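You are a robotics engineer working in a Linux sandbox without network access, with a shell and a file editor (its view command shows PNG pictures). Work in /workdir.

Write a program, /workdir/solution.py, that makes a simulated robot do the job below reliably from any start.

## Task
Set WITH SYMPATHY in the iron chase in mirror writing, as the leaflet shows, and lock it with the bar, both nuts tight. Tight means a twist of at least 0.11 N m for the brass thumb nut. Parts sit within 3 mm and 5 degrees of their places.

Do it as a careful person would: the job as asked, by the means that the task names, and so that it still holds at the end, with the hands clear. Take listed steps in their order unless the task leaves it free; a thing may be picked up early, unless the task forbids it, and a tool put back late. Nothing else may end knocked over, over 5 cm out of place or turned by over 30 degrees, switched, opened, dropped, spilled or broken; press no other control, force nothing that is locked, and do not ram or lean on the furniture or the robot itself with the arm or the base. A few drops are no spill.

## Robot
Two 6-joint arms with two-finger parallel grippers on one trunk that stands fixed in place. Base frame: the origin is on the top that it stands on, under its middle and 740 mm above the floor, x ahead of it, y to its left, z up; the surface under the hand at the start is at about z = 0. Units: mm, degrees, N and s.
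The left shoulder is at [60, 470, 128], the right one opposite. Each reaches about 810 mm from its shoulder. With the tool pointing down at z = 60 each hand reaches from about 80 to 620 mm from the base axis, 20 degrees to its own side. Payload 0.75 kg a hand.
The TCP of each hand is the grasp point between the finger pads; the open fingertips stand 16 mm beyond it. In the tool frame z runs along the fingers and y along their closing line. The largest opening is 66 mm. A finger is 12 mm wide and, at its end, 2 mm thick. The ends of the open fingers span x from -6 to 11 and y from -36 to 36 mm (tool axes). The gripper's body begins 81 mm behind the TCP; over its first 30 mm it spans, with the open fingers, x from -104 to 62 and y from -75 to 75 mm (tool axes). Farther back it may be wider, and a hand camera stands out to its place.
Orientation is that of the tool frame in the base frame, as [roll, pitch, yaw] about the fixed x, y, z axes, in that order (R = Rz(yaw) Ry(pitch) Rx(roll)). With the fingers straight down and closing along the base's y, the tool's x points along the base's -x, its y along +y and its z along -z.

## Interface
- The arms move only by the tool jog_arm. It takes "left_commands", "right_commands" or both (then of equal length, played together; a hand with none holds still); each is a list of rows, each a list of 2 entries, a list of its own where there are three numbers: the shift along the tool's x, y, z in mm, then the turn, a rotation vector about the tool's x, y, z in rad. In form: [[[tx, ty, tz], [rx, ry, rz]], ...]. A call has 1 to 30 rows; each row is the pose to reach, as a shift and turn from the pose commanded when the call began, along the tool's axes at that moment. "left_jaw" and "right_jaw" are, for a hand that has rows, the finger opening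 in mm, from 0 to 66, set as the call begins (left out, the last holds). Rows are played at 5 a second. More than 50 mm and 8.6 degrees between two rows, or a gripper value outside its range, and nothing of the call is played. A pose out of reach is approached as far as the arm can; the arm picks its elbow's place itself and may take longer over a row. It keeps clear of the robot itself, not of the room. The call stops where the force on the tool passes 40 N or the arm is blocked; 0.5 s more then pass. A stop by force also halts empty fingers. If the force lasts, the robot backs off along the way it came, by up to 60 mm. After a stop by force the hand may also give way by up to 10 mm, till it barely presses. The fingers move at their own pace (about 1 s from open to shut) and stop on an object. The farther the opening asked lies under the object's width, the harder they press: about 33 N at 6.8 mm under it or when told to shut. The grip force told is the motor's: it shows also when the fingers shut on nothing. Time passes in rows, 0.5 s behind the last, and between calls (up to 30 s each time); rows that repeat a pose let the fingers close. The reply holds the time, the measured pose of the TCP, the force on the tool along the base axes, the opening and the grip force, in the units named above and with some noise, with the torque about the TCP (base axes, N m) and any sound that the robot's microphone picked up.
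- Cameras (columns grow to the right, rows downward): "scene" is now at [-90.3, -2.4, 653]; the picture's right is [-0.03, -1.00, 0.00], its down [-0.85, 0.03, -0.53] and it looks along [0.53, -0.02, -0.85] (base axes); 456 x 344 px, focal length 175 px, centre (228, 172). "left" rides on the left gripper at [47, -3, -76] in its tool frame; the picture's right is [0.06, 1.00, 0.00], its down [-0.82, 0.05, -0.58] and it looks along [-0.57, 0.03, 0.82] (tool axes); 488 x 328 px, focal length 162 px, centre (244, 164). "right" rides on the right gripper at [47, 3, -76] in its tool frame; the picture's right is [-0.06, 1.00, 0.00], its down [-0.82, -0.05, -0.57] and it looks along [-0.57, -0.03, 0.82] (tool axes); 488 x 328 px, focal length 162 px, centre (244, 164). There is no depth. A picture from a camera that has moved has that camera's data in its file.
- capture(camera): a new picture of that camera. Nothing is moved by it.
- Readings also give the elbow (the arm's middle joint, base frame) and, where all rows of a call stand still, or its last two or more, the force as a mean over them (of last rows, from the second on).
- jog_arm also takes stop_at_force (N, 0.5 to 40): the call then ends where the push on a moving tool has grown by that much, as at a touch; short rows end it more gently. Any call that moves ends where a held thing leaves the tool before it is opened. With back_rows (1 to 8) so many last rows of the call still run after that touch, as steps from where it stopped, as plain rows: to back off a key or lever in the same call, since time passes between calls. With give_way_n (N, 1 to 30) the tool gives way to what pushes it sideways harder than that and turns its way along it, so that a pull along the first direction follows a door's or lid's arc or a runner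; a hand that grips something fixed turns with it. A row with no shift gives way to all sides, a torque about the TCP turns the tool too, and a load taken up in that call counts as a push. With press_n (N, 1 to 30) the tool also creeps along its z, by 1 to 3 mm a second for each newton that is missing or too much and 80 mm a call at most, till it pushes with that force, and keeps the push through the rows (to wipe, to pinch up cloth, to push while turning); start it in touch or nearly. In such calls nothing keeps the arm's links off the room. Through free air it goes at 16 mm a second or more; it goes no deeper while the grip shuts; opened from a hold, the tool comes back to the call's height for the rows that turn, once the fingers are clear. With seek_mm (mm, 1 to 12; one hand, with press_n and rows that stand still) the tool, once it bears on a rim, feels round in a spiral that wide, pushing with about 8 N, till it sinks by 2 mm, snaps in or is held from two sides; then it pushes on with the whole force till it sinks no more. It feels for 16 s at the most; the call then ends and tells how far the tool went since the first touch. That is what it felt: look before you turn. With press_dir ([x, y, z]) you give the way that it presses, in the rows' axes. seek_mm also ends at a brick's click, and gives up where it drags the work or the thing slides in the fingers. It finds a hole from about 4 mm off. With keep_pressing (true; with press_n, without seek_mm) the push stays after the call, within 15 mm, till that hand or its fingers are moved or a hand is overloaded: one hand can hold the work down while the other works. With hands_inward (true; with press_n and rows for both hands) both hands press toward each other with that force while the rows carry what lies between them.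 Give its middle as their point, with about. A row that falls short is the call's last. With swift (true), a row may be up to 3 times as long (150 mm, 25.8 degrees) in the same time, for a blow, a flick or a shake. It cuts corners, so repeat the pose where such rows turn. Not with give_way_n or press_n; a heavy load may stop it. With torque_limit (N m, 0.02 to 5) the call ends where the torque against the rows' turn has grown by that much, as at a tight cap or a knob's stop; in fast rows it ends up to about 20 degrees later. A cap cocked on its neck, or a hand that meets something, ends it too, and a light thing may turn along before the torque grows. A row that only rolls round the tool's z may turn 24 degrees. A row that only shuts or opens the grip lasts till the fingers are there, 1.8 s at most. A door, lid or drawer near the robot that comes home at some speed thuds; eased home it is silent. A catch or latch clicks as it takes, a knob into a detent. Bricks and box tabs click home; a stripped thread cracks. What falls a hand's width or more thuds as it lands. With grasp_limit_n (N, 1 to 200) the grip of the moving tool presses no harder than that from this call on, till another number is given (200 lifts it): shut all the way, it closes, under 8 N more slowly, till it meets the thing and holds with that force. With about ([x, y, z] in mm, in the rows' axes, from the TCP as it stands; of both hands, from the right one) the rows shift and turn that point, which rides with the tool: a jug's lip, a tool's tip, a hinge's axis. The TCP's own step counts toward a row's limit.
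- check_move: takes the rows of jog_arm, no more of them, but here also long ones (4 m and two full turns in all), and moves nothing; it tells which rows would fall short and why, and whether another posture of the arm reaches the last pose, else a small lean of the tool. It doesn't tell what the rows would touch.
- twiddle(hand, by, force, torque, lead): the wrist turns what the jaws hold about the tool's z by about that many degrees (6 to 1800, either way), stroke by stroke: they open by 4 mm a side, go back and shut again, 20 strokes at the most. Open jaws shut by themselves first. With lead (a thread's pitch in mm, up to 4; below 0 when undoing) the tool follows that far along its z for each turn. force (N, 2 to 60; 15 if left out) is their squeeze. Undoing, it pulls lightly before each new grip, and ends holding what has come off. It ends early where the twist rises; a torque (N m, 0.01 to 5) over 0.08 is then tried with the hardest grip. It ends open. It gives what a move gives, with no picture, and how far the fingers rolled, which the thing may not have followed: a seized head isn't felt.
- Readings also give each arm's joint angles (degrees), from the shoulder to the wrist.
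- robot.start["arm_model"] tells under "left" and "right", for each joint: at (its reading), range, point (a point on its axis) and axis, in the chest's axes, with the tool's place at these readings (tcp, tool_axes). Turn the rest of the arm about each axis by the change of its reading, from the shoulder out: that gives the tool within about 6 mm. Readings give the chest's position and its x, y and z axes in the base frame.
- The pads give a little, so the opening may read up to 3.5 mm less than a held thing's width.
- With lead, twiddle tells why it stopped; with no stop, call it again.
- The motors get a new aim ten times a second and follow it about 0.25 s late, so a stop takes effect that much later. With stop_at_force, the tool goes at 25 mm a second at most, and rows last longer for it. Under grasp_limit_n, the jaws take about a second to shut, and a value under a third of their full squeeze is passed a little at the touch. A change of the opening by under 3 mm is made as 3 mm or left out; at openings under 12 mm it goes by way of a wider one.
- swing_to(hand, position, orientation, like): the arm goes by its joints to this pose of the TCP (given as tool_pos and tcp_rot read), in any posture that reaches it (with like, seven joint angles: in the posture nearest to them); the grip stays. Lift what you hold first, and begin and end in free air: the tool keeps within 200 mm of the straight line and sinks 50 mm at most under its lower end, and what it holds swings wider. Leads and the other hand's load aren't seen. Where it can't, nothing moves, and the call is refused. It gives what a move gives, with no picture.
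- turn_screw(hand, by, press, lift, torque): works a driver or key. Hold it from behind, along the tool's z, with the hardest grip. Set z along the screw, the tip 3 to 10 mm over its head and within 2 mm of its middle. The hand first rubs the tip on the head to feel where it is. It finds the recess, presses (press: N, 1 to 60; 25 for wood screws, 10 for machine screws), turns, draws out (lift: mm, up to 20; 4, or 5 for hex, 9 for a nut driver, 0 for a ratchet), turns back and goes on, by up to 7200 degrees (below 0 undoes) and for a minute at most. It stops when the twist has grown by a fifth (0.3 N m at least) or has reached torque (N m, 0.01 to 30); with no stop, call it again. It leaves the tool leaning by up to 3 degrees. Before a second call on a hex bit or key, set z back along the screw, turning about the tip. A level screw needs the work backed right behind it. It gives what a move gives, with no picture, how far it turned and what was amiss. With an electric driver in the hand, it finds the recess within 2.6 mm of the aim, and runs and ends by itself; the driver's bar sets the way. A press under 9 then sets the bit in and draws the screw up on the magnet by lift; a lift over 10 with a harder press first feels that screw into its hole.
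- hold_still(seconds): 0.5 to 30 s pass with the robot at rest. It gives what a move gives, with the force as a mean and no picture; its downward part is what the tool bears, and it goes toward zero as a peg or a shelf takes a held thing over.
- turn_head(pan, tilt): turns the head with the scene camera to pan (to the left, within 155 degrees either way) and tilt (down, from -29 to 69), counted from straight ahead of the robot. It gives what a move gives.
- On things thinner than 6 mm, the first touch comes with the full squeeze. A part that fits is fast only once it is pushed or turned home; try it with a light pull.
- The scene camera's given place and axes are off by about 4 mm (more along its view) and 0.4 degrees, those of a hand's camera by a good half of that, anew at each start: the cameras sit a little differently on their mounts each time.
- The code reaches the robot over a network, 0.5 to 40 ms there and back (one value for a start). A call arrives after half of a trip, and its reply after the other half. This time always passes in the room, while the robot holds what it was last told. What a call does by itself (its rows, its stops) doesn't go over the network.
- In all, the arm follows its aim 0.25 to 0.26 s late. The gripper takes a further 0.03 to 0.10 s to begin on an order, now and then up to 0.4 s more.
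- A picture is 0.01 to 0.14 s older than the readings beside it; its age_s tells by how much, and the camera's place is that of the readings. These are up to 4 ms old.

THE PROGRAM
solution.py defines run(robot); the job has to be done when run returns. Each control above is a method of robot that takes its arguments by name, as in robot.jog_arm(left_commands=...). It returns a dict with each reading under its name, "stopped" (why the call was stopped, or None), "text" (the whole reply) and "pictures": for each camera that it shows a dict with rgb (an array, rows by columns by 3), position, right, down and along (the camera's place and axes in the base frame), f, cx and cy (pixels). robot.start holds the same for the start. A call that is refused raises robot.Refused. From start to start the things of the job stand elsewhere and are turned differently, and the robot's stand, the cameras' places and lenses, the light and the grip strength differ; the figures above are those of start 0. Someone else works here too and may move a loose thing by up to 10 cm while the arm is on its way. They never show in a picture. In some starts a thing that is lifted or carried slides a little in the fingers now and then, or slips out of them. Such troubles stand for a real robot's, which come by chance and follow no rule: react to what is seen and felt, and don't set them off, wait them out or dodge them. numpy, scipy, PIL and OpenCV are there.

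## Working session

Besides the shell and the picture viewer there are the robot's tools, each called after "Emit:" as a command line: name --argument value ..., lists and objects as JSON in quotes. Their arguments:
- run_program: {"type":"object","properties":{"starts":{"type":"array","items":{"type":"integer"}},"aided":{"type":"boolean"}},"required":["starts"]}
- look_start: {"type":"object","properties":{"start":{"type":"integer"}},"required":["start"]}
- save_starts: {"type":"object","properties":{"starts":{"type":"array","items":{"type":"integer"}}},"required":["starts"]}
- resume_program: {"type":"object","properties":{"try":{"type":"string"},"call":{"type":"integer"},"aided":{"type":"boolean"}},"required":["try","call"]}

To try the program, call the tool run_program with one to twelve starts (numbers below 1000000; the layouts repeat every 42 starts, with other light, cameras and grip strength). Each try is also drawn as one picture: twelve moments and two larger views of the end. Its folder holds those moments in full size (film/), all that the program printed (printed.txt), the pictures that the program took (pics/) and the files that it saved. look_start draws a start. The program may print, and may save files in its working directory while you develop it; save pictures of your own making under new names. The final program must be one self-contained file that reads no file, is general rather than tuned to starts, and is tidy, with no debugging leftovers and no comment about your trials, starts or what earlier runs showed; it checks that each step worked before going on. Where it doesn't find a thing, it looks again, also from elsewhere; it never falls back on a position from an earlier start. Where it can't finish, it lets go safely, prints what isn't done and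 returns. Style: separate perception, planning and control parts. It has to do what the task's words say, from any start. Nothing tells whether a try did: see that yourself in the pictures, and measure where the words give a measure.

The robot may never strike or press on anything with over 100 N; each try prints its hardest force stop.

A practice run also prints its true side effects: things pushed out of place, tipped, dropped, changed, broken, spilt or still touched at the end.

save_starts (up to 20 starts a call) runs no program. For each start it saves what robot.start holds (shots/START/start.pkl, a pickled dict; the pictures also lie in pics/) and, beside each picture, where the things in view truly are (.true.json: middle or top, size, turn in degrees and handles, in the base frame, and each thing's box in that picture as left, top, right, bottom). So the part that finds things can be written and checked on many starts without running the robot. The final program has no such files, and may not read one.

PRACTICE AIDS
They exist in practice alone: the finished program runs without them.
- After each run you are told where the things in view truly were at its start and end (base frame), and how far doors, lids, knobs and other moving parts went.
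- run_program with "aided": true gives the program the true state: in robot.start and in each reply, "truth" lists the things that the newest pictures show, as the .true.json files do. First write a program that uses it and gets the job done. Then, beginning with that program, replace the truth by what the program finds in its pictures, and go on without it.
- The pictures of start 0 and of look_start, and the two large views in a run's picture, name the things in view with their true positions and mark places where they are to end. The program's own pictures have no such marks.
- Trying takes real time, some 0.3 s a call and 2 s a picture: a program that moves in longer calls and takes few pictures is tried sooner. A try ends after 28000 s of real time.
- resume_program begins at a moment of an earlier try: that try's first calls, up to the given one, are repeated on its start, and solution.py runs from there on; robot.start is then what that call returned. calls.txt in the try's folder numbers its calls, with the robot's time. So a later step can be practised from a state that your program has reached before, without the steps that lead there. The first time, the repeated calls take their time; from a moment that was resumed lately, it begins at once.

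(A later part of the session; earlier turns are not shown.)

Emit:
run_program --starts '[5040,5041,5042,5043,5044,5045,5046,5047,5048,5049,5050,5051]'

```text
start 5040: the program ran to its end; ended at 961 s after 761 calls; force stops 0; side effects: none; picture: runs/060_start5040/film.png
truly, at the start (base frame, mm): iron chase middle [298.0, 35.0, 26.0], turned -90.0 degrees; butterfly block middle [219.0, -358.0, 23.0], turned -98.0 degrees; letter w block middle [169.0, 309.0, 12.0], turned 58.0 degrees; letter i block middle [366.0, -172.0, 23.0], turned -158.0 degrees; letter t block middle [304.0, 192.0, 23.0], turned 179.0 degrees; letter h block middle [236.0, -108.0, 23.0], turned -139.0 degrees; butterfly block middle [264.0, 456.0, 18.0], turned -118.0 degrees; letter s block middle [218.0, 183.0, 23.0], turned 167.0 degrees; letter y block middle [338.0, -239.0, 23.0], turned 2.0 degrees; letter m block middle [201.0, 124.0, 23.0], turned 168.0 degrees; letter p block middle [158.0, -366.0, 12.0], turned -95.0 degrees; letter a block middle [266.0, 375.0, 23.0], turned 10.0 degrees; letter t block middle [464.0, -191.0, 23.0], turned 59.0 degrees; letter h block middle [431.0, 168.0, 23.0], turned -179.0 degrees; letter y block middle [158.0, -75.0, 12.0], turned -166.0 degrees; spacing strip middle [422.0, 315.0, 18.0], turned -123.0 degrees
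truly, at the end (base frame, mm): iron chase middle [298.0, 34.0, 26.0], turned -90.0 degrees; butterfly block middle [335.0, -30.0, 29.0], turned -90.0 degrees; letter w block middle [335.0, 7.0, 29.0], turned -90.0 degrees; letter i block middle [335.0, 28.0, 29.0], turned 90.0 degrees; letter t block middle [335.0, 43.0, 29.0], turned -90.0 degrees; letter h block middle [291.0, 87.0, 29.0], turned -90.0 degrees; butterfly block middle [335.0, 97.0, 29.0], turned -90.0 degrees; letter s block middle [291.0, -43.0, 29.0], turned -90.0 degrees; letter y block middle [291.0, -23.0, 29.0], turned -90.0 degrees; letter m block middle [291.0, 1.0, 29.0], turned -90.0 degrees; letter p block middle [291.0, 24.0, 29.0], turned -90.0 degrees; letter a block middle [291.0, 46.0, 29.0], turned -90.0 degrees; letter t block middle [291.0, 67.0, 29.0], turned -90.0 degrees; letter h block middle [335.0, 64.0, 29.0], turned -90.0 degrees; letter y block middle [291.0, 109.0, 29.0], turned -90.0 degrees; spacing strip middle [313.0, 34.0, 24.0], turned -90.0 degrees
A nut is tightened to 0.25 N m.
A nut is tightened to 0.26 N m.
Set and locked.

start 5041: the program ran to its end; ended at 1047 s after 929 calls; force stops 0; side effects: none; picture: runs/060_start5041/film.png
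truly, at the start (base frame, mm): iron chase middle [297.0, 35.0, 26.0], turned -90.0 degrees; butterfly block middle [155.0, -265.0, 12.0], turned -42.0 degrees; letter w block middle [158.0, 322.0, 12.0], turned -112.0 degrees; letter i block middle [281.0, -116.0, 23.0], turned 146.0 degrees; letter t block middle [436.0, 175.0, 23.0], turned 101.0 degrees; letter h block middle [171.0, -319.0, 11.0], turned -2.0 degrees; butterfly block middle [293.0, 360.0, 23.0], turned 80.0 degrees; letter s block middle [289.0, 253.0, 23.0], turned 91.0 degrees; letter y block middle [296.0, -229.0, 23.0], turned -162.0 degrees; letter m block middle [342.0, 307.0, 23.0], turned -170.0 degrees; letter p block middle [151.0, 23.0, 12.0], turned -172.0 degrees; letter a block middle [238.0, 454.0, 12.0], turned -22.0 degrees; letter t block middle [447.0, -250.0, 23.0], turned 76.0 degrees; letter h block middle [226.0, 245.0, 23.0], turned 53.0 degrees; letter y block middle [181.0, -147.0, 12.0], turned 69.0 degrees; spacing strip middle [462.0, 312.0, 18.0], turned -146.0 degrees
truly, at the end (base frame, mm): iron chase middle [298.0, 35.0, 26.0], turned -90.0 degrees; butterfly block middle [335.0, -29.0, 29.0], turned -90.0 degrees; letter w block middle [335.0, 8.0, 29.0], turned -90.0 degrees; letter i block middle [335.0, 28.0, 29.0], turned 90.0 degrees; letter t block middle [335.0, 44.0, 29.0], turned -90.0 degrees; letter h block middle [291.0, 88.0, 29.0], turned -90.0 degrees; butterfly block middle [336.0, 98.0, 29.0], turned -90.0 degrees; letter s block middle [291.0, -42.0, 29.0], turned -90.0 degrees; letter y block middle [291.0, -23.0, 29.0], turned -90.0 degrees; letter m block middle [291.0, 1.0, 29.0], turned -90.0 degrees; letter p block middle [291.0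, 25.0, 29.0], turned -90.0 degrees; letter a block middle [291.0, 47.0, 29.0], turned -90.0 degrees; letter t block middle [291.0, 68.0, 29.0], turned -90.0 degrees; letter h block middle [335.0, 64.0, 29.0], turned -90.0 degrees; letter y block middle [291.0, 110.0, 29.0], turned -90.0 degrees; spacing strip middle [313.0, 34.0, 24.0], turned -90.0 degrees
Trying again: the H was not where it had been seen.
A nut is tightened to 0.24 N m.
A nut is tightened to 0.28 N m.
Set and locked.

start 5042: the program ran to its end; ended at 1112 s after 892 calls; force stops 0; side effects: none; picture: runs/060_start5042/film.png
truly, at the start (base frame, mm): iron chase middle [297.0, 85.0, 26.0], turned -90.0 degrees; butterfly block middle [225.0, -70.0, 23.0], turned 57.0 degrees; letter w block middle [189.0, 371.0, 19.0], turned 113.0 degrees; letter i block middle [346.0, -82.0, 23.0], turned -171.0 degrees; letter t block middle [431.0, 324.0, 23.0], turned -94.0 degrees; letter h block middle [154.0, -67.0, 12.0], turned 143.0 degrees; butterfly block middle [180.0, 437.0, 12.0], turned 88.0 degrees; letter s block middle [284.0, 234.0, 23.0], turned -26.0 degrees; letter y block middle [292.0, -233.0, 23.0], turned -156.0 degrees; letter m block middle [334.0, 274.0, 23.0], turned -79.0 degrees; letter p block middle [170.0, -245.0, 12.0], turned 84.0 degrees; letter a block middle [187.0, 507.0, 12.0], turned -6.0 degrees; letter t block middle [502.0, -168.0, 10.0], turned 4.0 degrees; letter h block middle [218.0, 292.0, 23.0], turned -161.0 degrees; letter y block middle [248.0, -345.0, 11.0], turned 39.0 degrees; spacing strip middle [381.0, 435.0, 18.0], turned -111.0 degrees
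truly, at the end (base frame, mm): iron chase middle [297.0, 85.0, 26.0], turned -90.0 degrees; butterfly block middle [335.0, 21.0, 29.0], turned -90.0 degrees; letter w block middle [335.0, 58.0, 29.0], turned -90.0 degrees; letter i block middle [335.0, 78.0, 29.0], turned 90.0 degrees; letter t block middle [335.0, 94.0, 29.0], turned -90.0 degrees; letter h block middle [291.0, 138.0, 29.0], turned -90.0 degrees; butterfly block middle [335.0, 148.0, 29.0], turned -90.0 degrees; letter s block middle [291.0, 8.0, 29.0], turned -90.0 degrees; letter y block middle [291.0, 27.0, 29.0], turned -90.0 degrees; letter m block middle [291.0, 51.0, 29.0], turned -90.0 degrees; letter p block middle [291.0, 75.0, 29.0], turned -90.0 degrees; letter a block middle [291.0, 96.0, 29.0], turned -90.0 degrees; letter t block middle [291.0, 117.0, 29.0], turned -90.0 degrees; letter h block middle [335.0, 114.0, 29.0], turned -90.0 degrees; letter y block middle [291.0, 159.0, 29.0], turned -90.0 degrees; spacing strip middle [313.0, 84.0, 24.0], turned -90.0 degrees
A nut is tightened to 0.28 N m.
A nut is tightened to 0.23 N m.
Set and locked.

start 5043: the program ran to its end; ended at 1066 s after 1017 calls; force stops 0; side effects: none; picture: runs/060_start5043/film.png
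truly, at the start (base frame, mm): iron chase middle [298.0, 235.0, 26.0], turned -90.0 degrees; butterfly block middle [148.0, 52.0, 12.0], turned 97.0 degrees; letter w block middle [310.0, 524.0, 23.0], turned -154.0 degrees; letter t block middle [377.0, 407.0, 23.0], turned 56.0 degrees; letter h block middle [246.0, -158.0, 23.0], turned 116.0 degrees; butterfly block middle [167.0, 581.0, 12.0], turned 138.0 degrees; letter s block middle [210.0, 405.0, 23.0], turned 103.0 degrees; letter y block middle [326.0, -138.0, 23.0], turned -127.0 degrees; letter m block middle [434.0, 445.0, 23.0], turned 145.0 degrees; letter p block middle [164.0, -113.0, 12.0], turned -6.0 degrees; letter a block middle [236.0, 619.0, 23.0], turned 0.0 degrees; letter t block middle [422.0, -40.0, 23.0], turned 51.0 degrees; letter h block middle [189.0, 478.0, 18.0], turned 121.0 degrees; letter y block middle [166.0, -19.0, 12.0], turned -4.0 degrees; spacing strip middle [383.0, 613.0, 18.0], turned 168.0 degrees; spacing strip middle [377.0, -164.0, 18.0], turned 83.0 degrees
truly, at the end (base frame, mm): iron chase middle [298.0, 235.0, 26.0], turned -90.0 degrees; butterfly block middle [335.0, 171.0, 29.0], turned -90.0 degrees; letter w block middle [335.0, 208.0, 29.0], turned -90.0 degrees; letter i block middle [335.0, 228.0, 29.0], turned -90.0 degrees; letter t block middle [335.0, 244.0, 29.0], turned -90.0 degrees; letter h block middle [335.0, 264.0, 29.0], turned -90.0 degrees; butterfly block middle [335.0, 299.0, 29.0], turned -90.0 degrees; letter s block middle [291.0, 158.0, 29.0], turned -90.0 degrees; letter y block middle [291.0, 309.0, 29.0], turned -90.0 degrees; letter m block middle [291.0, 201.0, 29.0], turned -90.0 degrees; letter p block middle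 [291.0, 225.0, 29.0], turned -90.0 degrees; letter a block middle [291.0, 246.0, 29.0], turned -90.0 degrees; letter t block middle [291.0, 267.0, 29.0], turned -90.0 degrees; letter h block middle [291.0, 288.0, 29.0], turned -90.0 degrees; letter y block middle [291.0, 177.0, 29.0], turned -90.0 degrees; spacing strip middle [313.0, 234.0, 24.0], turned -90.0 degrees
A nut is tightened to 0.24 N m.
A nut is tightened to 0.37 N m.
Set and locked.

start 5044: the program ran to its end; ended at 1057 s after 928 calls; force stops 0; side effects: none; picture: runs/060_start5044/film.png
truly, at the start (base frame, mm): iron chase middle [298.0, 135.0, 26.0], turned -90.0 degrees; butterfly block middle [151.0, 33.0, 12.0], turned 23.0 degrees; letter w block middle [281.0, 415.0, 23.0], turned -39.0 degrees; letter i block middle [292.0, -54.0, 23.0], turned -98.0 degrees; letter t block middle [218.0, 402.0, 23.0], turned 124.0 degrees; letter h block middle [184.0, -184.0, 17.0], turned -87.0 degrees; butterfly block middle [300.0, 521.0, 23.0], turned -143.0 degrees; letter s block middle [221.0, 271.0, 23.0], turned -62.0 degrees; letter y block middle [475.0, -127.0, 23.0], turned -45.0 degrees; letter m block middle [434.0, 390.0, 23.0], turned 120.0 degrees; letter p block middle [221.0, -91.0, 23.0], turned 19.0 degrees; letter a block middle [181.0, 531.0, 12.0], turned -73.0 degrees; letter t block middle [342.0, -140.0, 23.0], turned 19.0 degrees; letter h block middle [163.0, 318.0, 11.0], turned -76.0 degrees; letter y block middle [162.0, -71.0, 12.0], turned -88.0 degrees; spacing strip middle [444.0, 462.0, 18.0], turned -165.0 degrees
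truly, at the end (base frame, mm): iron chase middle [297.0, 135.0, 26.0], turned -91.0 degrees; butterfly block middle [335.0, 197.0, 29.0], turned -91.0 degrees; letter w block middle [334.0, 107.0, 29.0], turned -91.0 degrees; letter i block middle [334.0, 128.0, 29.0], turned -91.0 degrees; letter t block middle [334.0, 143.0, 29.0], turned -91.0 degrees; letter h block middle [335.0, 164.0, 29.0], turned -91.0 degrees; butterfly block middle [334.0, 71.0, 29.0], turned -91.0 degrees; letter s block middle [289.0, 58.0, 29.0], turned -91.0 degrees; letter y block middle [290.0, 77.0, 29.0], turned -91.0 degrees; letter m block middle [290.0, 101.0, 29.0], turned -91.0 degrees; letter p block middle [290.0, 125.0, 29.0], turned -91.0 degrees; letter a block middle [290.0, 147.0, 29.0], turned -91.0 degrees; letter t block middle [291.0, 168.0, 29.0], turned -91.0 degrees; letter h block middle [291.0, 189.0, 29.0], turned -91.0 degrees; letter y block middle [291.0, 210.0, 29.0], turned -91.0 degrees; spacing strip middle [312.0, 134.0, 24.0], turned -91.0 degrees
Trying again: the grip on the H failed.
Trying again: the H was not where it had been seen.
A nut is tightened to 0.24 N m.
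A nut is tightened to 0.26 N m.
Set and locked.

start 5045: the program ran to its end; ended at 1035 s after 800 calls; force stops 0; side effects: none; picture: runs/060_start5045/film.png
truly, at the start (base frame, mm): iron chase middle [298.0, 35.0, 26.0], turned -90.0 degrees; butterfly block middle [184.0, 94.0, 18.0], turned -42.0 degrees; letter w block middle [245.0, 324.0, 23.0], turned -91.0 degrees; letter i block middle [324.0, -173.0, 23.0], turned -8.0 degrees; letter t block middle [286.0, 233.0, 23.0], turned 60.0 degrees; letter h block middle [219.0, -357.0, 23.0], turned 133.0 degrees; butterfly block middle [166.0, 374.0, 12.0], turned 100.0 degrees; letter s block middle [230.0, 213.0, 23.0], turned 127.0 degrees; letter y block middle [337.0, -353.0, 23.0], turned 32.0 degrees; letter m block middle [348.0, 262.0, 23.0], turned -11.0 degrees; letter p block middle [187.0, -171.0, 18.0], turned 126.0 degrees; letter a block middle [279.0, 417.0, 23.0], turned 142.0 degrees; letter t block middle [430.0, -221.0, 23.0], turned 35.0 degrees; letter h block middle [235.0, 275.0, 23.0], turned -38.0 degrees; letter y block middle [177.0, -296.0, 12.0], turned -147.0 degrees; spacing strip middle [373.0, 389.0, 18.0], turned 101.0 degrees
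truly, at the end (base frame, mm): iron chase middle [298.0, 36.0, 26.0], turned -91.0 degrees; butterfly block middle [335.0, -28.0, 29.0], turned -91.0 degrees; letter w block middle [335.0, 8.0, 29.0], turned -91.0 degrees; letter i block middle [335.0, 29.0, 29.0], turned -91.0 degrees; letter t block middle [335.0, 45.0, 29.0], turned -91.0 degrees; letter h block middle [292.0, 90.0, 29.0], turned -91.0 degrees; butterfly block middle [336.0, 99.0, 29.0], turned -91.0 degrees; letter s block middle [290.0, -41.0, 29.0], turned -91.0 degrees; letter y block middle [292.0, 111.0, 29.0], turned -91.0 degrees; letter m block middle [291.0, 2.0, 29.0], turned -91.0 degrees; letter p block middle [291.0, 26.0, 29.0], turned -91.0 degrees; letter a block middle [291.0, 48.0, 29.0], turned -91.0 degrees; letter t block middle [292.0, 69.0, 29.0], turned -91.0 degrees; letter h block middle [336.0, 65.0, 29.0], turned -91.0 degrees; letter y block middle [291.0, -22.0, 29.0], turned -91.0 degrees; spacing strip middle [313.0, 36.0, 24.0], turned -91.0 degrees
Trying again: right arm stopped in row 7 (right hand): the held thing left the tool.
A nut is tightened to 0.28 N m.
A nut is tightened to 0.29 N m.
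Set and locked.

start 5046: the program ran to its end; ended at 1217 s after 1059 calls; force stops 0; side effects: none; picture: runs/060_start5046/film.png
truly, at the start (base frame, mm): iron chase middle [298.0, 85.0, 26.0], turned -90.0 degrees; butterfly block middle [182.0, -139.0, 16.0], turned -90.0 degrees; letter w block middle [157.0, 372.0, 12.0], turned -148.0 degrees; letter i block middle [454.0, -97.0, 23.0], turned -9.0 degrees; letter t block middle [344.0, 258.0, 23.0], turned -26.0 degrees; letter h block middle [256.0, -313.0, 23.0], turned -160.0 degrees; butterfly block middle [198.0, 512.0, 12.0], turned -13.0 degrees; letter s block middle [372.0, 329.0, 23.0], turned 167.0 degrees; letter y block middle [440.0, -194.0, 23.0], turned 44.0 degrees; letter m block middle [291.0, 286.0, 23.0], turned 55.0 degrees; letter p block middle [171.0, -74.0, 12.0], turned -176.0 degrees; letter a block middle [306.0, 504.0, 12.0], turned 20.0 degrees; letter t block middle [323.0, -283.0, 23.0], turned -146.0 degrees; letter h block middle [170.0, 209.0, 11.0], turned -129.0 degrees; letter y block middle [168.0, -288.0, 11.0], turned 44.0 degrees; spacing strip middle [455.0, 389.0, 18.0], turned 65.0 degrees
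truly, at the end (base frame, mm): iron chase middle [297.0, 86.0, 26.0], turned -90.0 degrees; butterfly block middle [334.0, 21.0, 29.0], turned -90.0 degrees; letter w block middle [334.0, 58.0, 29.0], turned -90.0 degrees; letter i block middle [334.0, 78.0, 29.0], turned 90.0 degrees; letter t block middle [335.0, 94.0, 29.0], turned -90.0 degrees; letter h block middle [335.0, 114.0, 29.0], turned -90.0 degrees; butterfly block middle [335.0, 148.0, 29.0], turned -90.0 degrees; letter s block middle [290.0, 8.0, 29.0], turned -90.0 degrees; letter y block middle [290.0, 28.0, 29.0], turned -90.0 degrees; letter m block middle [290.0, 52.0, 29.0], turned -90.0 degrees; letter p block middle [290.0, 75.0, 29.0], turned -90.0 degrees; letter a block middle [291.0, 97.0, 29.0], turned -90.0 degrees; letter t block middle [291.0, 118.0, 29.0], turned -90.0 degrees; letter h block middle [291.0, 138.0, 29.0], turned -90.0 degrees; letter y block middle [291.0, 160.0, 29.0], turned -90.0 degrees; spacing strip middle [312.0, 85.0, 24.0], turned 90.0 degrees
Trying again: the H was not where it had been seen.
A nut is tightened to 0.24 N m.
A nut is tightened to 0.24 N m.
Set and locked.

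start 5047: the program ran to its end; ended at 1265 s after 1286 calls; force stops 0; side effects: none; picture: runs/060_start5047/film.png
truly, at the start (base frame, mm): iron chase middle [298.0, 135.0, 26.0], turned -90.0 degrees; butterfly block middle [157.0, -108.0, 12.0], turned -42.0 degrees; letter w block middle [189.0, 438.0, 19.0], turned -130.0 degrees; letter i block middle [471.0, 132.0, 23.0], turned 26.0 degrees; letter t block middle [432.0, 299.0, 23.0], turned -29.0 degrees; letter h block middle [172.0, 7.0, 11.0], turned 25.0 degrees; butterfly block middle [303.0, 555.0, 12.0], turned -10.0 degrees; letter s block middle [273.0, 268.0, 23.0], turned 158.0 degrees; letter y block middle [441.0, -96.0, 23.0], turned -23.0 degrees; letter m block middle [206.0, 331.0, 23.0], turned 6.0 degrees; letter p block middle [210.0, -294.0, 10.0], turned 104.0 degrees; letter a block middle [202.0, 522.0, 23.0], turned 149.0 degrees; letter t block middle [427.0, -198.0, 23.0], turned -37.0 degrees; letter h block middle [170.0, 212.0, 15.0], turned 87.0 degrees; letter y block middle [274.0, -195.0, 23.0], turned -62.0 degrees; spacing strip middle [443.0, 384.0, 18.0], turned 175.0 degrees
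truly, at the end (base frame, mm): iron chase middle [297.0, 135.0, 26.0], turned -91.0 degrees; butterfly block middle [335.0, 197.0, 29.0], turned -91.0 degrees; letter w block middle [334.0, 108.0, 29.0], turned -91.0 degrees; letter i block middle [334.0, 128.0, 29.0], turned -91.0 degrees; letter t block middle [334.0, 144.0, 29.0], turned -91.0 degrees; letter h block middle [291.0, 188.0, 29.0], turned -91.0 degrees; butterfly block middle [334.0, 71.0, 29.0], turned -91.0 degrees; letter s block middle [290.0, 58.0, 29.0], turned -91.0 degrees; letter y block middle [291.0, 210.0, 29.0], turned -91.0 degrees; letter m block middle [290.0, 102.0, 29.0], turned -91.0 degrees; letter p block middle [290.0, 125.0, 29.0], turned -91.0 degrees; letter a block middle [290.0, 147.0, 29.0], turned -91.0 degrees; letter t block middle [291.0, 168.0, 29.0], turned -91.0 degrees; letter h block middle [335.0, 164.0, 29.0], turned -91.0 degrees; letter y block middle [290.0, 78.0, 29.0], turned -91.0 degrees; spacing strip middle [312.0, 134.0, 24.0], turned -91.0 degrees
Trying again: left arm stopped in row 11 (left hand): the held thing left the tool.
Trying again: the grip on the butterfly failed.
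Trying again: the butterfly was not where it had been seen.
Trying again: left arm stopped in row 19 (left hand): the held thing left the tool.
A nut is tightened to 0.27 N m.
A nut is tightened to 0.24 N m.
Set and locked.

start 5048: the program ran to its end; ended at 1219 s after 1030 calls; force stops 0; side effects: none; picture: runs/060_start5048/film.png
truly, at the start (base frame, mm): iron chase middle [298.0, -15.0, 26.0], turned -90.0 degrees; butterfly block middle [163.0, -304.0, 12.0], turned -131.0 degrees; letter w block middle [143.0, 293.0, 12.0], turned 3.0 degrees; letter i block middle [466.0, -181.0, 23.0], turned -157.0 degrees; letter t block middle [306.0, 130.0, 23.0], turned 114.0 degrees; letter h block middle [261.0, -159.0, 23.0], turned -18.0 degrees; butterfly block middle [302.0, 379.0, 23.0], turned -66.0 degrees; letter s block middle [205.0, 202.0, 23.0], turned -122.0 degrees; letter y block middle [349.0, -298.0, 23.0], turned 90.0 degrees; letter m block middle [302.0, 255.0, 23.0], turned 27.0 degrees; letter p block middle [174.0, -28.0, 10.0], turned -1.0 degrees; letter a block middle [174.0, 314.0, 12.0], turned -88.0 degrees; letter t block middle [421.0, -236.0, 23.0], turned 180.0 degrees; letter h block middle [279.0, 190.0, 23.0], turned 157.0 degrees; letter y block middle [277.0, -298.0, 23.0], turned -37.0 degrees; spacing strip middle [427.0, 280.0, 18.0], turned -28.0 degrees
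truly, at the end (base frame, mm): iron chase middle [298.0, -15.0, 26.0], turned -90.0 degrees; butterfly block middle [335.0, -79.0, 29.0], turned -90.0 degrees; letter w block middle [335.0, -42.0, 29.0], turned -90.0 degrees; letter i block middle [335.0, -22.0, 29.0], turned -90.0 degrees; letter t block middle [291.0, 17.0, 29.0], turned -90.0 degrees; letter h block middle [291.0, 38.0, 29.0], turned -90.0 degrees; butterfly block middle [335.0, 48.0, 29.0], turned -90.0 degrees; letter s block middle [291.0, -92.0, 29.0], turned -90.0 degrees; letter y block middle [291.0, -73.0, 29.0], turned -90.0 degrees; letter m block middle [291.0, -49.0, 29.0], turned -90.0 degrees; letter p block middle [291.0, -25.0, 29.0], turned -90.0 degrees; letter a block middle [291.0, -4.0, 29.0], turned -90.0 degrees; letter t block middle [335.0, -6.0, 29.0], turned -90.0 degrees; letter h block middle [335.0, 14.0, 29.0], turned -90.0 degrees; letter y block middle [292.0, 60.0, 29.0], turned -90.0 degrees; spacing strip middle [269.0, -15.0, 24.0], turned 90.0 degrees
Trying again: right arm stopped in row 1 (right hand): the held thing left the tool.
Trying again: the butterfly was not where it had been seen.
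A nut is tightened to 0.26 N m.
A nut is tightened to 0.25 N m.
Set and locked.

start 5049: the program ran to its end; ended at 1289 s after 1188 calls; force stops 0; side effects: none; picture: runs/060_start5049/film.png
truly, at the start (base frame, mm): iron chase middle [298.0, -15.0, 26.0], turned -90.0 degrees; butterfly block middle [251.0, -408.0, 23.0], turned 57.0 degrees; letter w block middle [171.0, 281.0, 12.0], turned -128.0 degrees; letter i block middle [286.0, -208.0, 23.0], turned -15.0 degrees; letter t block middle [172.0, 120.0, 15.0], turned 65.0 degrees; letter h block middle [248.0, -171.0, 23.0], turned 10.0 degrees; butterfly block middle [186.0, 358.0, 19.0], turned 156.0 degrees; letter s block middle [301.0, 254.0, 23.0], turned -36.0 degrees; letter y block middle [338.0, -306.0, 23.0], turned 7.0 degrees; letter m block middle [287.0, 175.0, 23.0], turned -2.0 degrees; letter p block middle [183.0, -408.0, 12.0], turned -28.0 degrees; letter a block middle [262.0, 375.0, 23.0], turned 93.0 degrees; letter t block middle [497.0, -257.0, 17.0], turned -68.0 degrees; letter h block middle [241.0, 242.0, 23.0], turned -128.0 degrees; letter y block middle [206.0, -291.0, 23.0], turned 30.0 degrees; spacing strip middle [388.0, 375.0, 18.0], turned 171.0 degrees
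truly, at the end (base frame, mm): iron chase middle [298.0, -14.0, 26.0], turned -90.0 degrees; butterfly block middle [335.0, -78.0, 29.0], turned -90.0 degrees; letter w block middle [335.0, -41.0, 29.0], turned -90.0 degrees; letter i block middle [335.0, -21.0, 29.0], turned -90.0 degrees; letter t block middle [292.0, 18.0, 29.0], turned -90.0 degrees; letter h block middle [292.0, 39.0, 29.0], turned -90.0 degrees; butterfly block middle [336.0, 49.0, 29.0], turned -90.0 degrees; letter s block middle [291.0, -91.0, 29.0], turned -90.0 degrees; letter y block middle [292.0, 61.0, 29.0], turned -90.0 degrees; letter m block middle [291.0, -48.0, 29.0], turned -91.0 degrees; letter p block middle [291.0, -24.0, 29.0], turned -91.0 degrees; letter a block middle [291.0, -3.0, 29.0], turned -90.0 degrees; letter t block middle [335.0, -5.0, 29.0], turned -90.0 degrees; letter h block middle [335.0, 15.0, 29.0], turned -90.0 degrees; letter y block middle [291.0, -72.0, 29.0], turned -90.0 degrees; spacing strip middle [269.0, -14.0, 24.0], turned -90.0 degrees
Trying again: the strip does not lie flat in the chase.
Trying again: no way was found to grip a part.
Trying again: the bar does not go down.
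A nut is tightened to 0.27 N m.
A nut is tightened to 0.26 N m.
Set and locked.

start 5050: the program ran to its end; ended at 960 s after 758 calls; force stops 0; side effects: none; picture: runs/060_start5050/film.png
truly, at the start (base frame, mm): iron chase middle [297.0, 35.0, 26.0], turned -90.0 degrees; butterfly block middle [184.0, -175.0, 18.0], turned 129.0 degrees; letter w block middle [323.0, 469.0, 12.0], turned -116.0 degrees; letter i block middle [315.0, -120.0, 23.0], turned -84.0 degrees; letter t block middle [295.0, 307.0, 23.0], turned 153.0 degrees; letter h block middle [183.0, -338.0, 16.0], turned 89.0 degrees; butterfly block middle [310.0, 360.0, 23.0], turned -159.0 degrees; letter s block middle [245.0, 190.0, 23.0], turned -90.0 degrees; letter y block middle [299.0, -335.0, 23.0], turned -30.0 degrees; letter m block middle [395.0, 171.0, 23.0], turned 22.0 degrees; letter p block middle [187.0, -102.0, 18.0], turned -115.0 degrees; letter a block middle [244.0, 428.0, 23.0], turned -50.0 degrees; letter t block middle [343.0, -214.0, 23.0], turned -71.0 degrees; letter h block middle [333.0, 256.0, 23.0], turned 7.0 degrees; letter y block middle [250.0, -180.0, 23.0], turned -107.0 degrees; spacing strip middle [422.0, 333.0, 18.0], turned 132.0 degrees
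truly, at the end (base frame, mm): iron chase middle [298.0, 34.0, 26.0], turned -90.0 degrees; butterfly block middle [335.0, 97.0, 29.0], turned -90.0 degrees; letter w block middle [335.0, 7.0, 29.0], turned -90.0 degrees; letter i block middle [335.0, 28.0, 29.0], turned -90.0 degrees; letter t block middle [335.0, 43.0, 29.0], turned -90.0 degrees; letter h block middle [291.0, 88.0, 29.0], turned -90.0 degrees; butterfly block middle [335.0, -30.0, 29.0], turned -90.0 degrees; letter s block middle [291.0, -43.0, 29.0], turned -90.0 degrees; letter y block middle [291.0, -24.0, 29.0], turned -90.0 degrees; letter m block middle [291.0, 1.0, 29.0], turned -90.0 degrees; letter p block middle [291.0, 24.0, 29.0], turned -90.0 degrees; letter a block middle [291.0, 46.0, 29.0], turned -90.0 degrees; letter t block middle [291.0, 67.0, 29.0], turned -90.0 degrees; letter h block middle [335.0, 64.0, 29.0], turned -90.0 degrees; letter y block middle [291.0, 109.0, 29.0], turned -90.0 degrees; spacing strip middle [313.0, 34.0, 24.0], turned -90.0 degrees
A nut is tightened to 0.27 N m.
A nut is tightened to 0.26 N m.
Set and locked.

start 5051: the program ran to its end; ended at 995 s after 786 calls; force stops 0; side effects: none; picture: runs/060_start5051/film.png
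truly, at the start (base frame, mm): iron chase middle [297.0, 135.0, 26.0], turned -90.0 degrees; butterfly block middle [178.0, -136.0, 12.0], turned 94.0 degrees; letter w block middle [245.0, 424.0, 23.0], turned -91.0 degrees; letter i block middle [359.0, -78.0, 23.0], turned 70.0 degrees; letter t block middle [245.0, 336.0, 23.0], turned 13.0 degrees; letter h block middle [172.0, 109.0, 12.0], turned 38.0 degrees; butterfly block middle [190.0, 553.0, 12.0], turned -3.0 degrees; letter s block middle [205.0, 307.0, 23.0], turned -16.0 degrees; letter y block middle [470.0, -186.0, 23.0], turned 16.0 degrees; letter m block middle [376.0, 269.0, 23.0], turned -52.0 degrees; letter p block middle [211.0, -251.0, 23.0], turned 123.0 degrees; letter a block middle [246.0, 560.0, 12.0], turned -171.0 degrees; letter t block middle [419.0, -155.0, 23.0], turned -9.0 degrees; letter h block middle [315.0, 350.0, 23.0], turned 14.0 degrees; letter y block middle [269.0, -179.0, 23.0], turned 6.0 degrees; spacing strip middle [415.0, 463.0, 18.0], turned -109.0 degrees
truly, at the end (base frame, mm): iron chase middle [298.0, 134.0, 26.0], turned -90.0 degrees; butterfly block middle [336.0, 197.0, 29.0], turned -90.0 degrees; letter w block middle [335.0, 107.0, 29.0], turned -90.0 degrees; letter i block middle [335.0, 128.0, 29.0], turned 90.0 degrees; letter t block middle [335.0, 143.0, 29.0], turned -90.0 degrees; letter h block middle [291.0, 187.0, 29.0], turned -90.0 degrees; butterfly block middle [335.0, 70.0, 29.0], turned -90.0 degrees; letter s block middle [291.0, 57.0, 29.0], turned -90.0 degrees; letter y block middle [292.0, 209.0, 29.0], turned -90.0 degrees; letter m block middle [291.0, 101.0, 29.0], turned -90.0 degrees; letter p block middle [291.0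, 124.0, 29.0], turned -90.0 degrees; letter a block middle [291.0, 146.0, 29.0], turned -90.0 degrees; letter t block middle [291.0, 167.0, 29.0], turned -90.0 degrees; letter h block middle [335.0, 164.0, 29.0], turned -90.0 degrees; letter y block middle [291.0, 77.0, 29.0], turned -90.0 degrees; spacing strip middle [313.0, 134.0, 24.0], turned -90.0 degrees
Trying again: the P met something on its way.
A nut is tightened to 0.25 N m.
A nut is tightened to 0.24 N m.
Set and locked.
```

```bash
cd /workdir; cat dev/ends.py; python3 dev/ends.py 60 || python3 dev/ends.py 060; ls runs/060_start5049/ runs/060_start5049/film
```

```text
import sys,glob,cv2,numpy as np
# ends.py RUN : crop of the chase in the last film frame of each start
ims=[]
for d in sorted(glob.glob('runs/%03d_start*'%int(sys.argv[1]))):
    f=sorted(glob.glob(d+'/film/11_*'))[-1]
    im=cv2.imread(f); h,w=im.shape[:2]
    hsv=cv2.cvtColor(im,cv2.COLOR_BGR2HSV)
    g=((hsv[...,0]>50)&(hsv[...,0]<100)&(hsv[...,1]>60)).astype(np.uint8)
    n,l,st,c=cv2.connectedComponentsWithStats(g)
    k=1+np.argmax(st[1:,4]); x,y,ww,hh=st[k,:4]
    cx,cy=x+ww//2,y+hh//2
    r=int(w*0.11)
    c=im[max(cy-r*2//3,0):cy+r*2//3,max(cx-r,0):cx+r]
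    c=cv2.resize(c,(360,240),interpolation=cv2.INTER_CUBIC)
    cv2.putText(c,d.split('start')[1],(4,14),0,.5,(0,255,255),1)
    ims.append(c)
while len(ims)%4: ims.append(np.zeros_like(ims[0]))
cv2.imwrite('tmp/o.png',np.vstack([np.hstack(ims[i:i+4]) for i in range(0,len(ims),4)]))
runs/060_start5049/:
calls.txt
film
film.png
pics
printed.txt
solution.py

runs/060_start5049/film:
00_0s.png
01_40s.png
02_82s.png
03_130s.png
04_204s.png
05_314s.png
06_435s.png
07_599s.png
08_736s.png
09_907s.png
10_1062s.png
11_1289s.png
```

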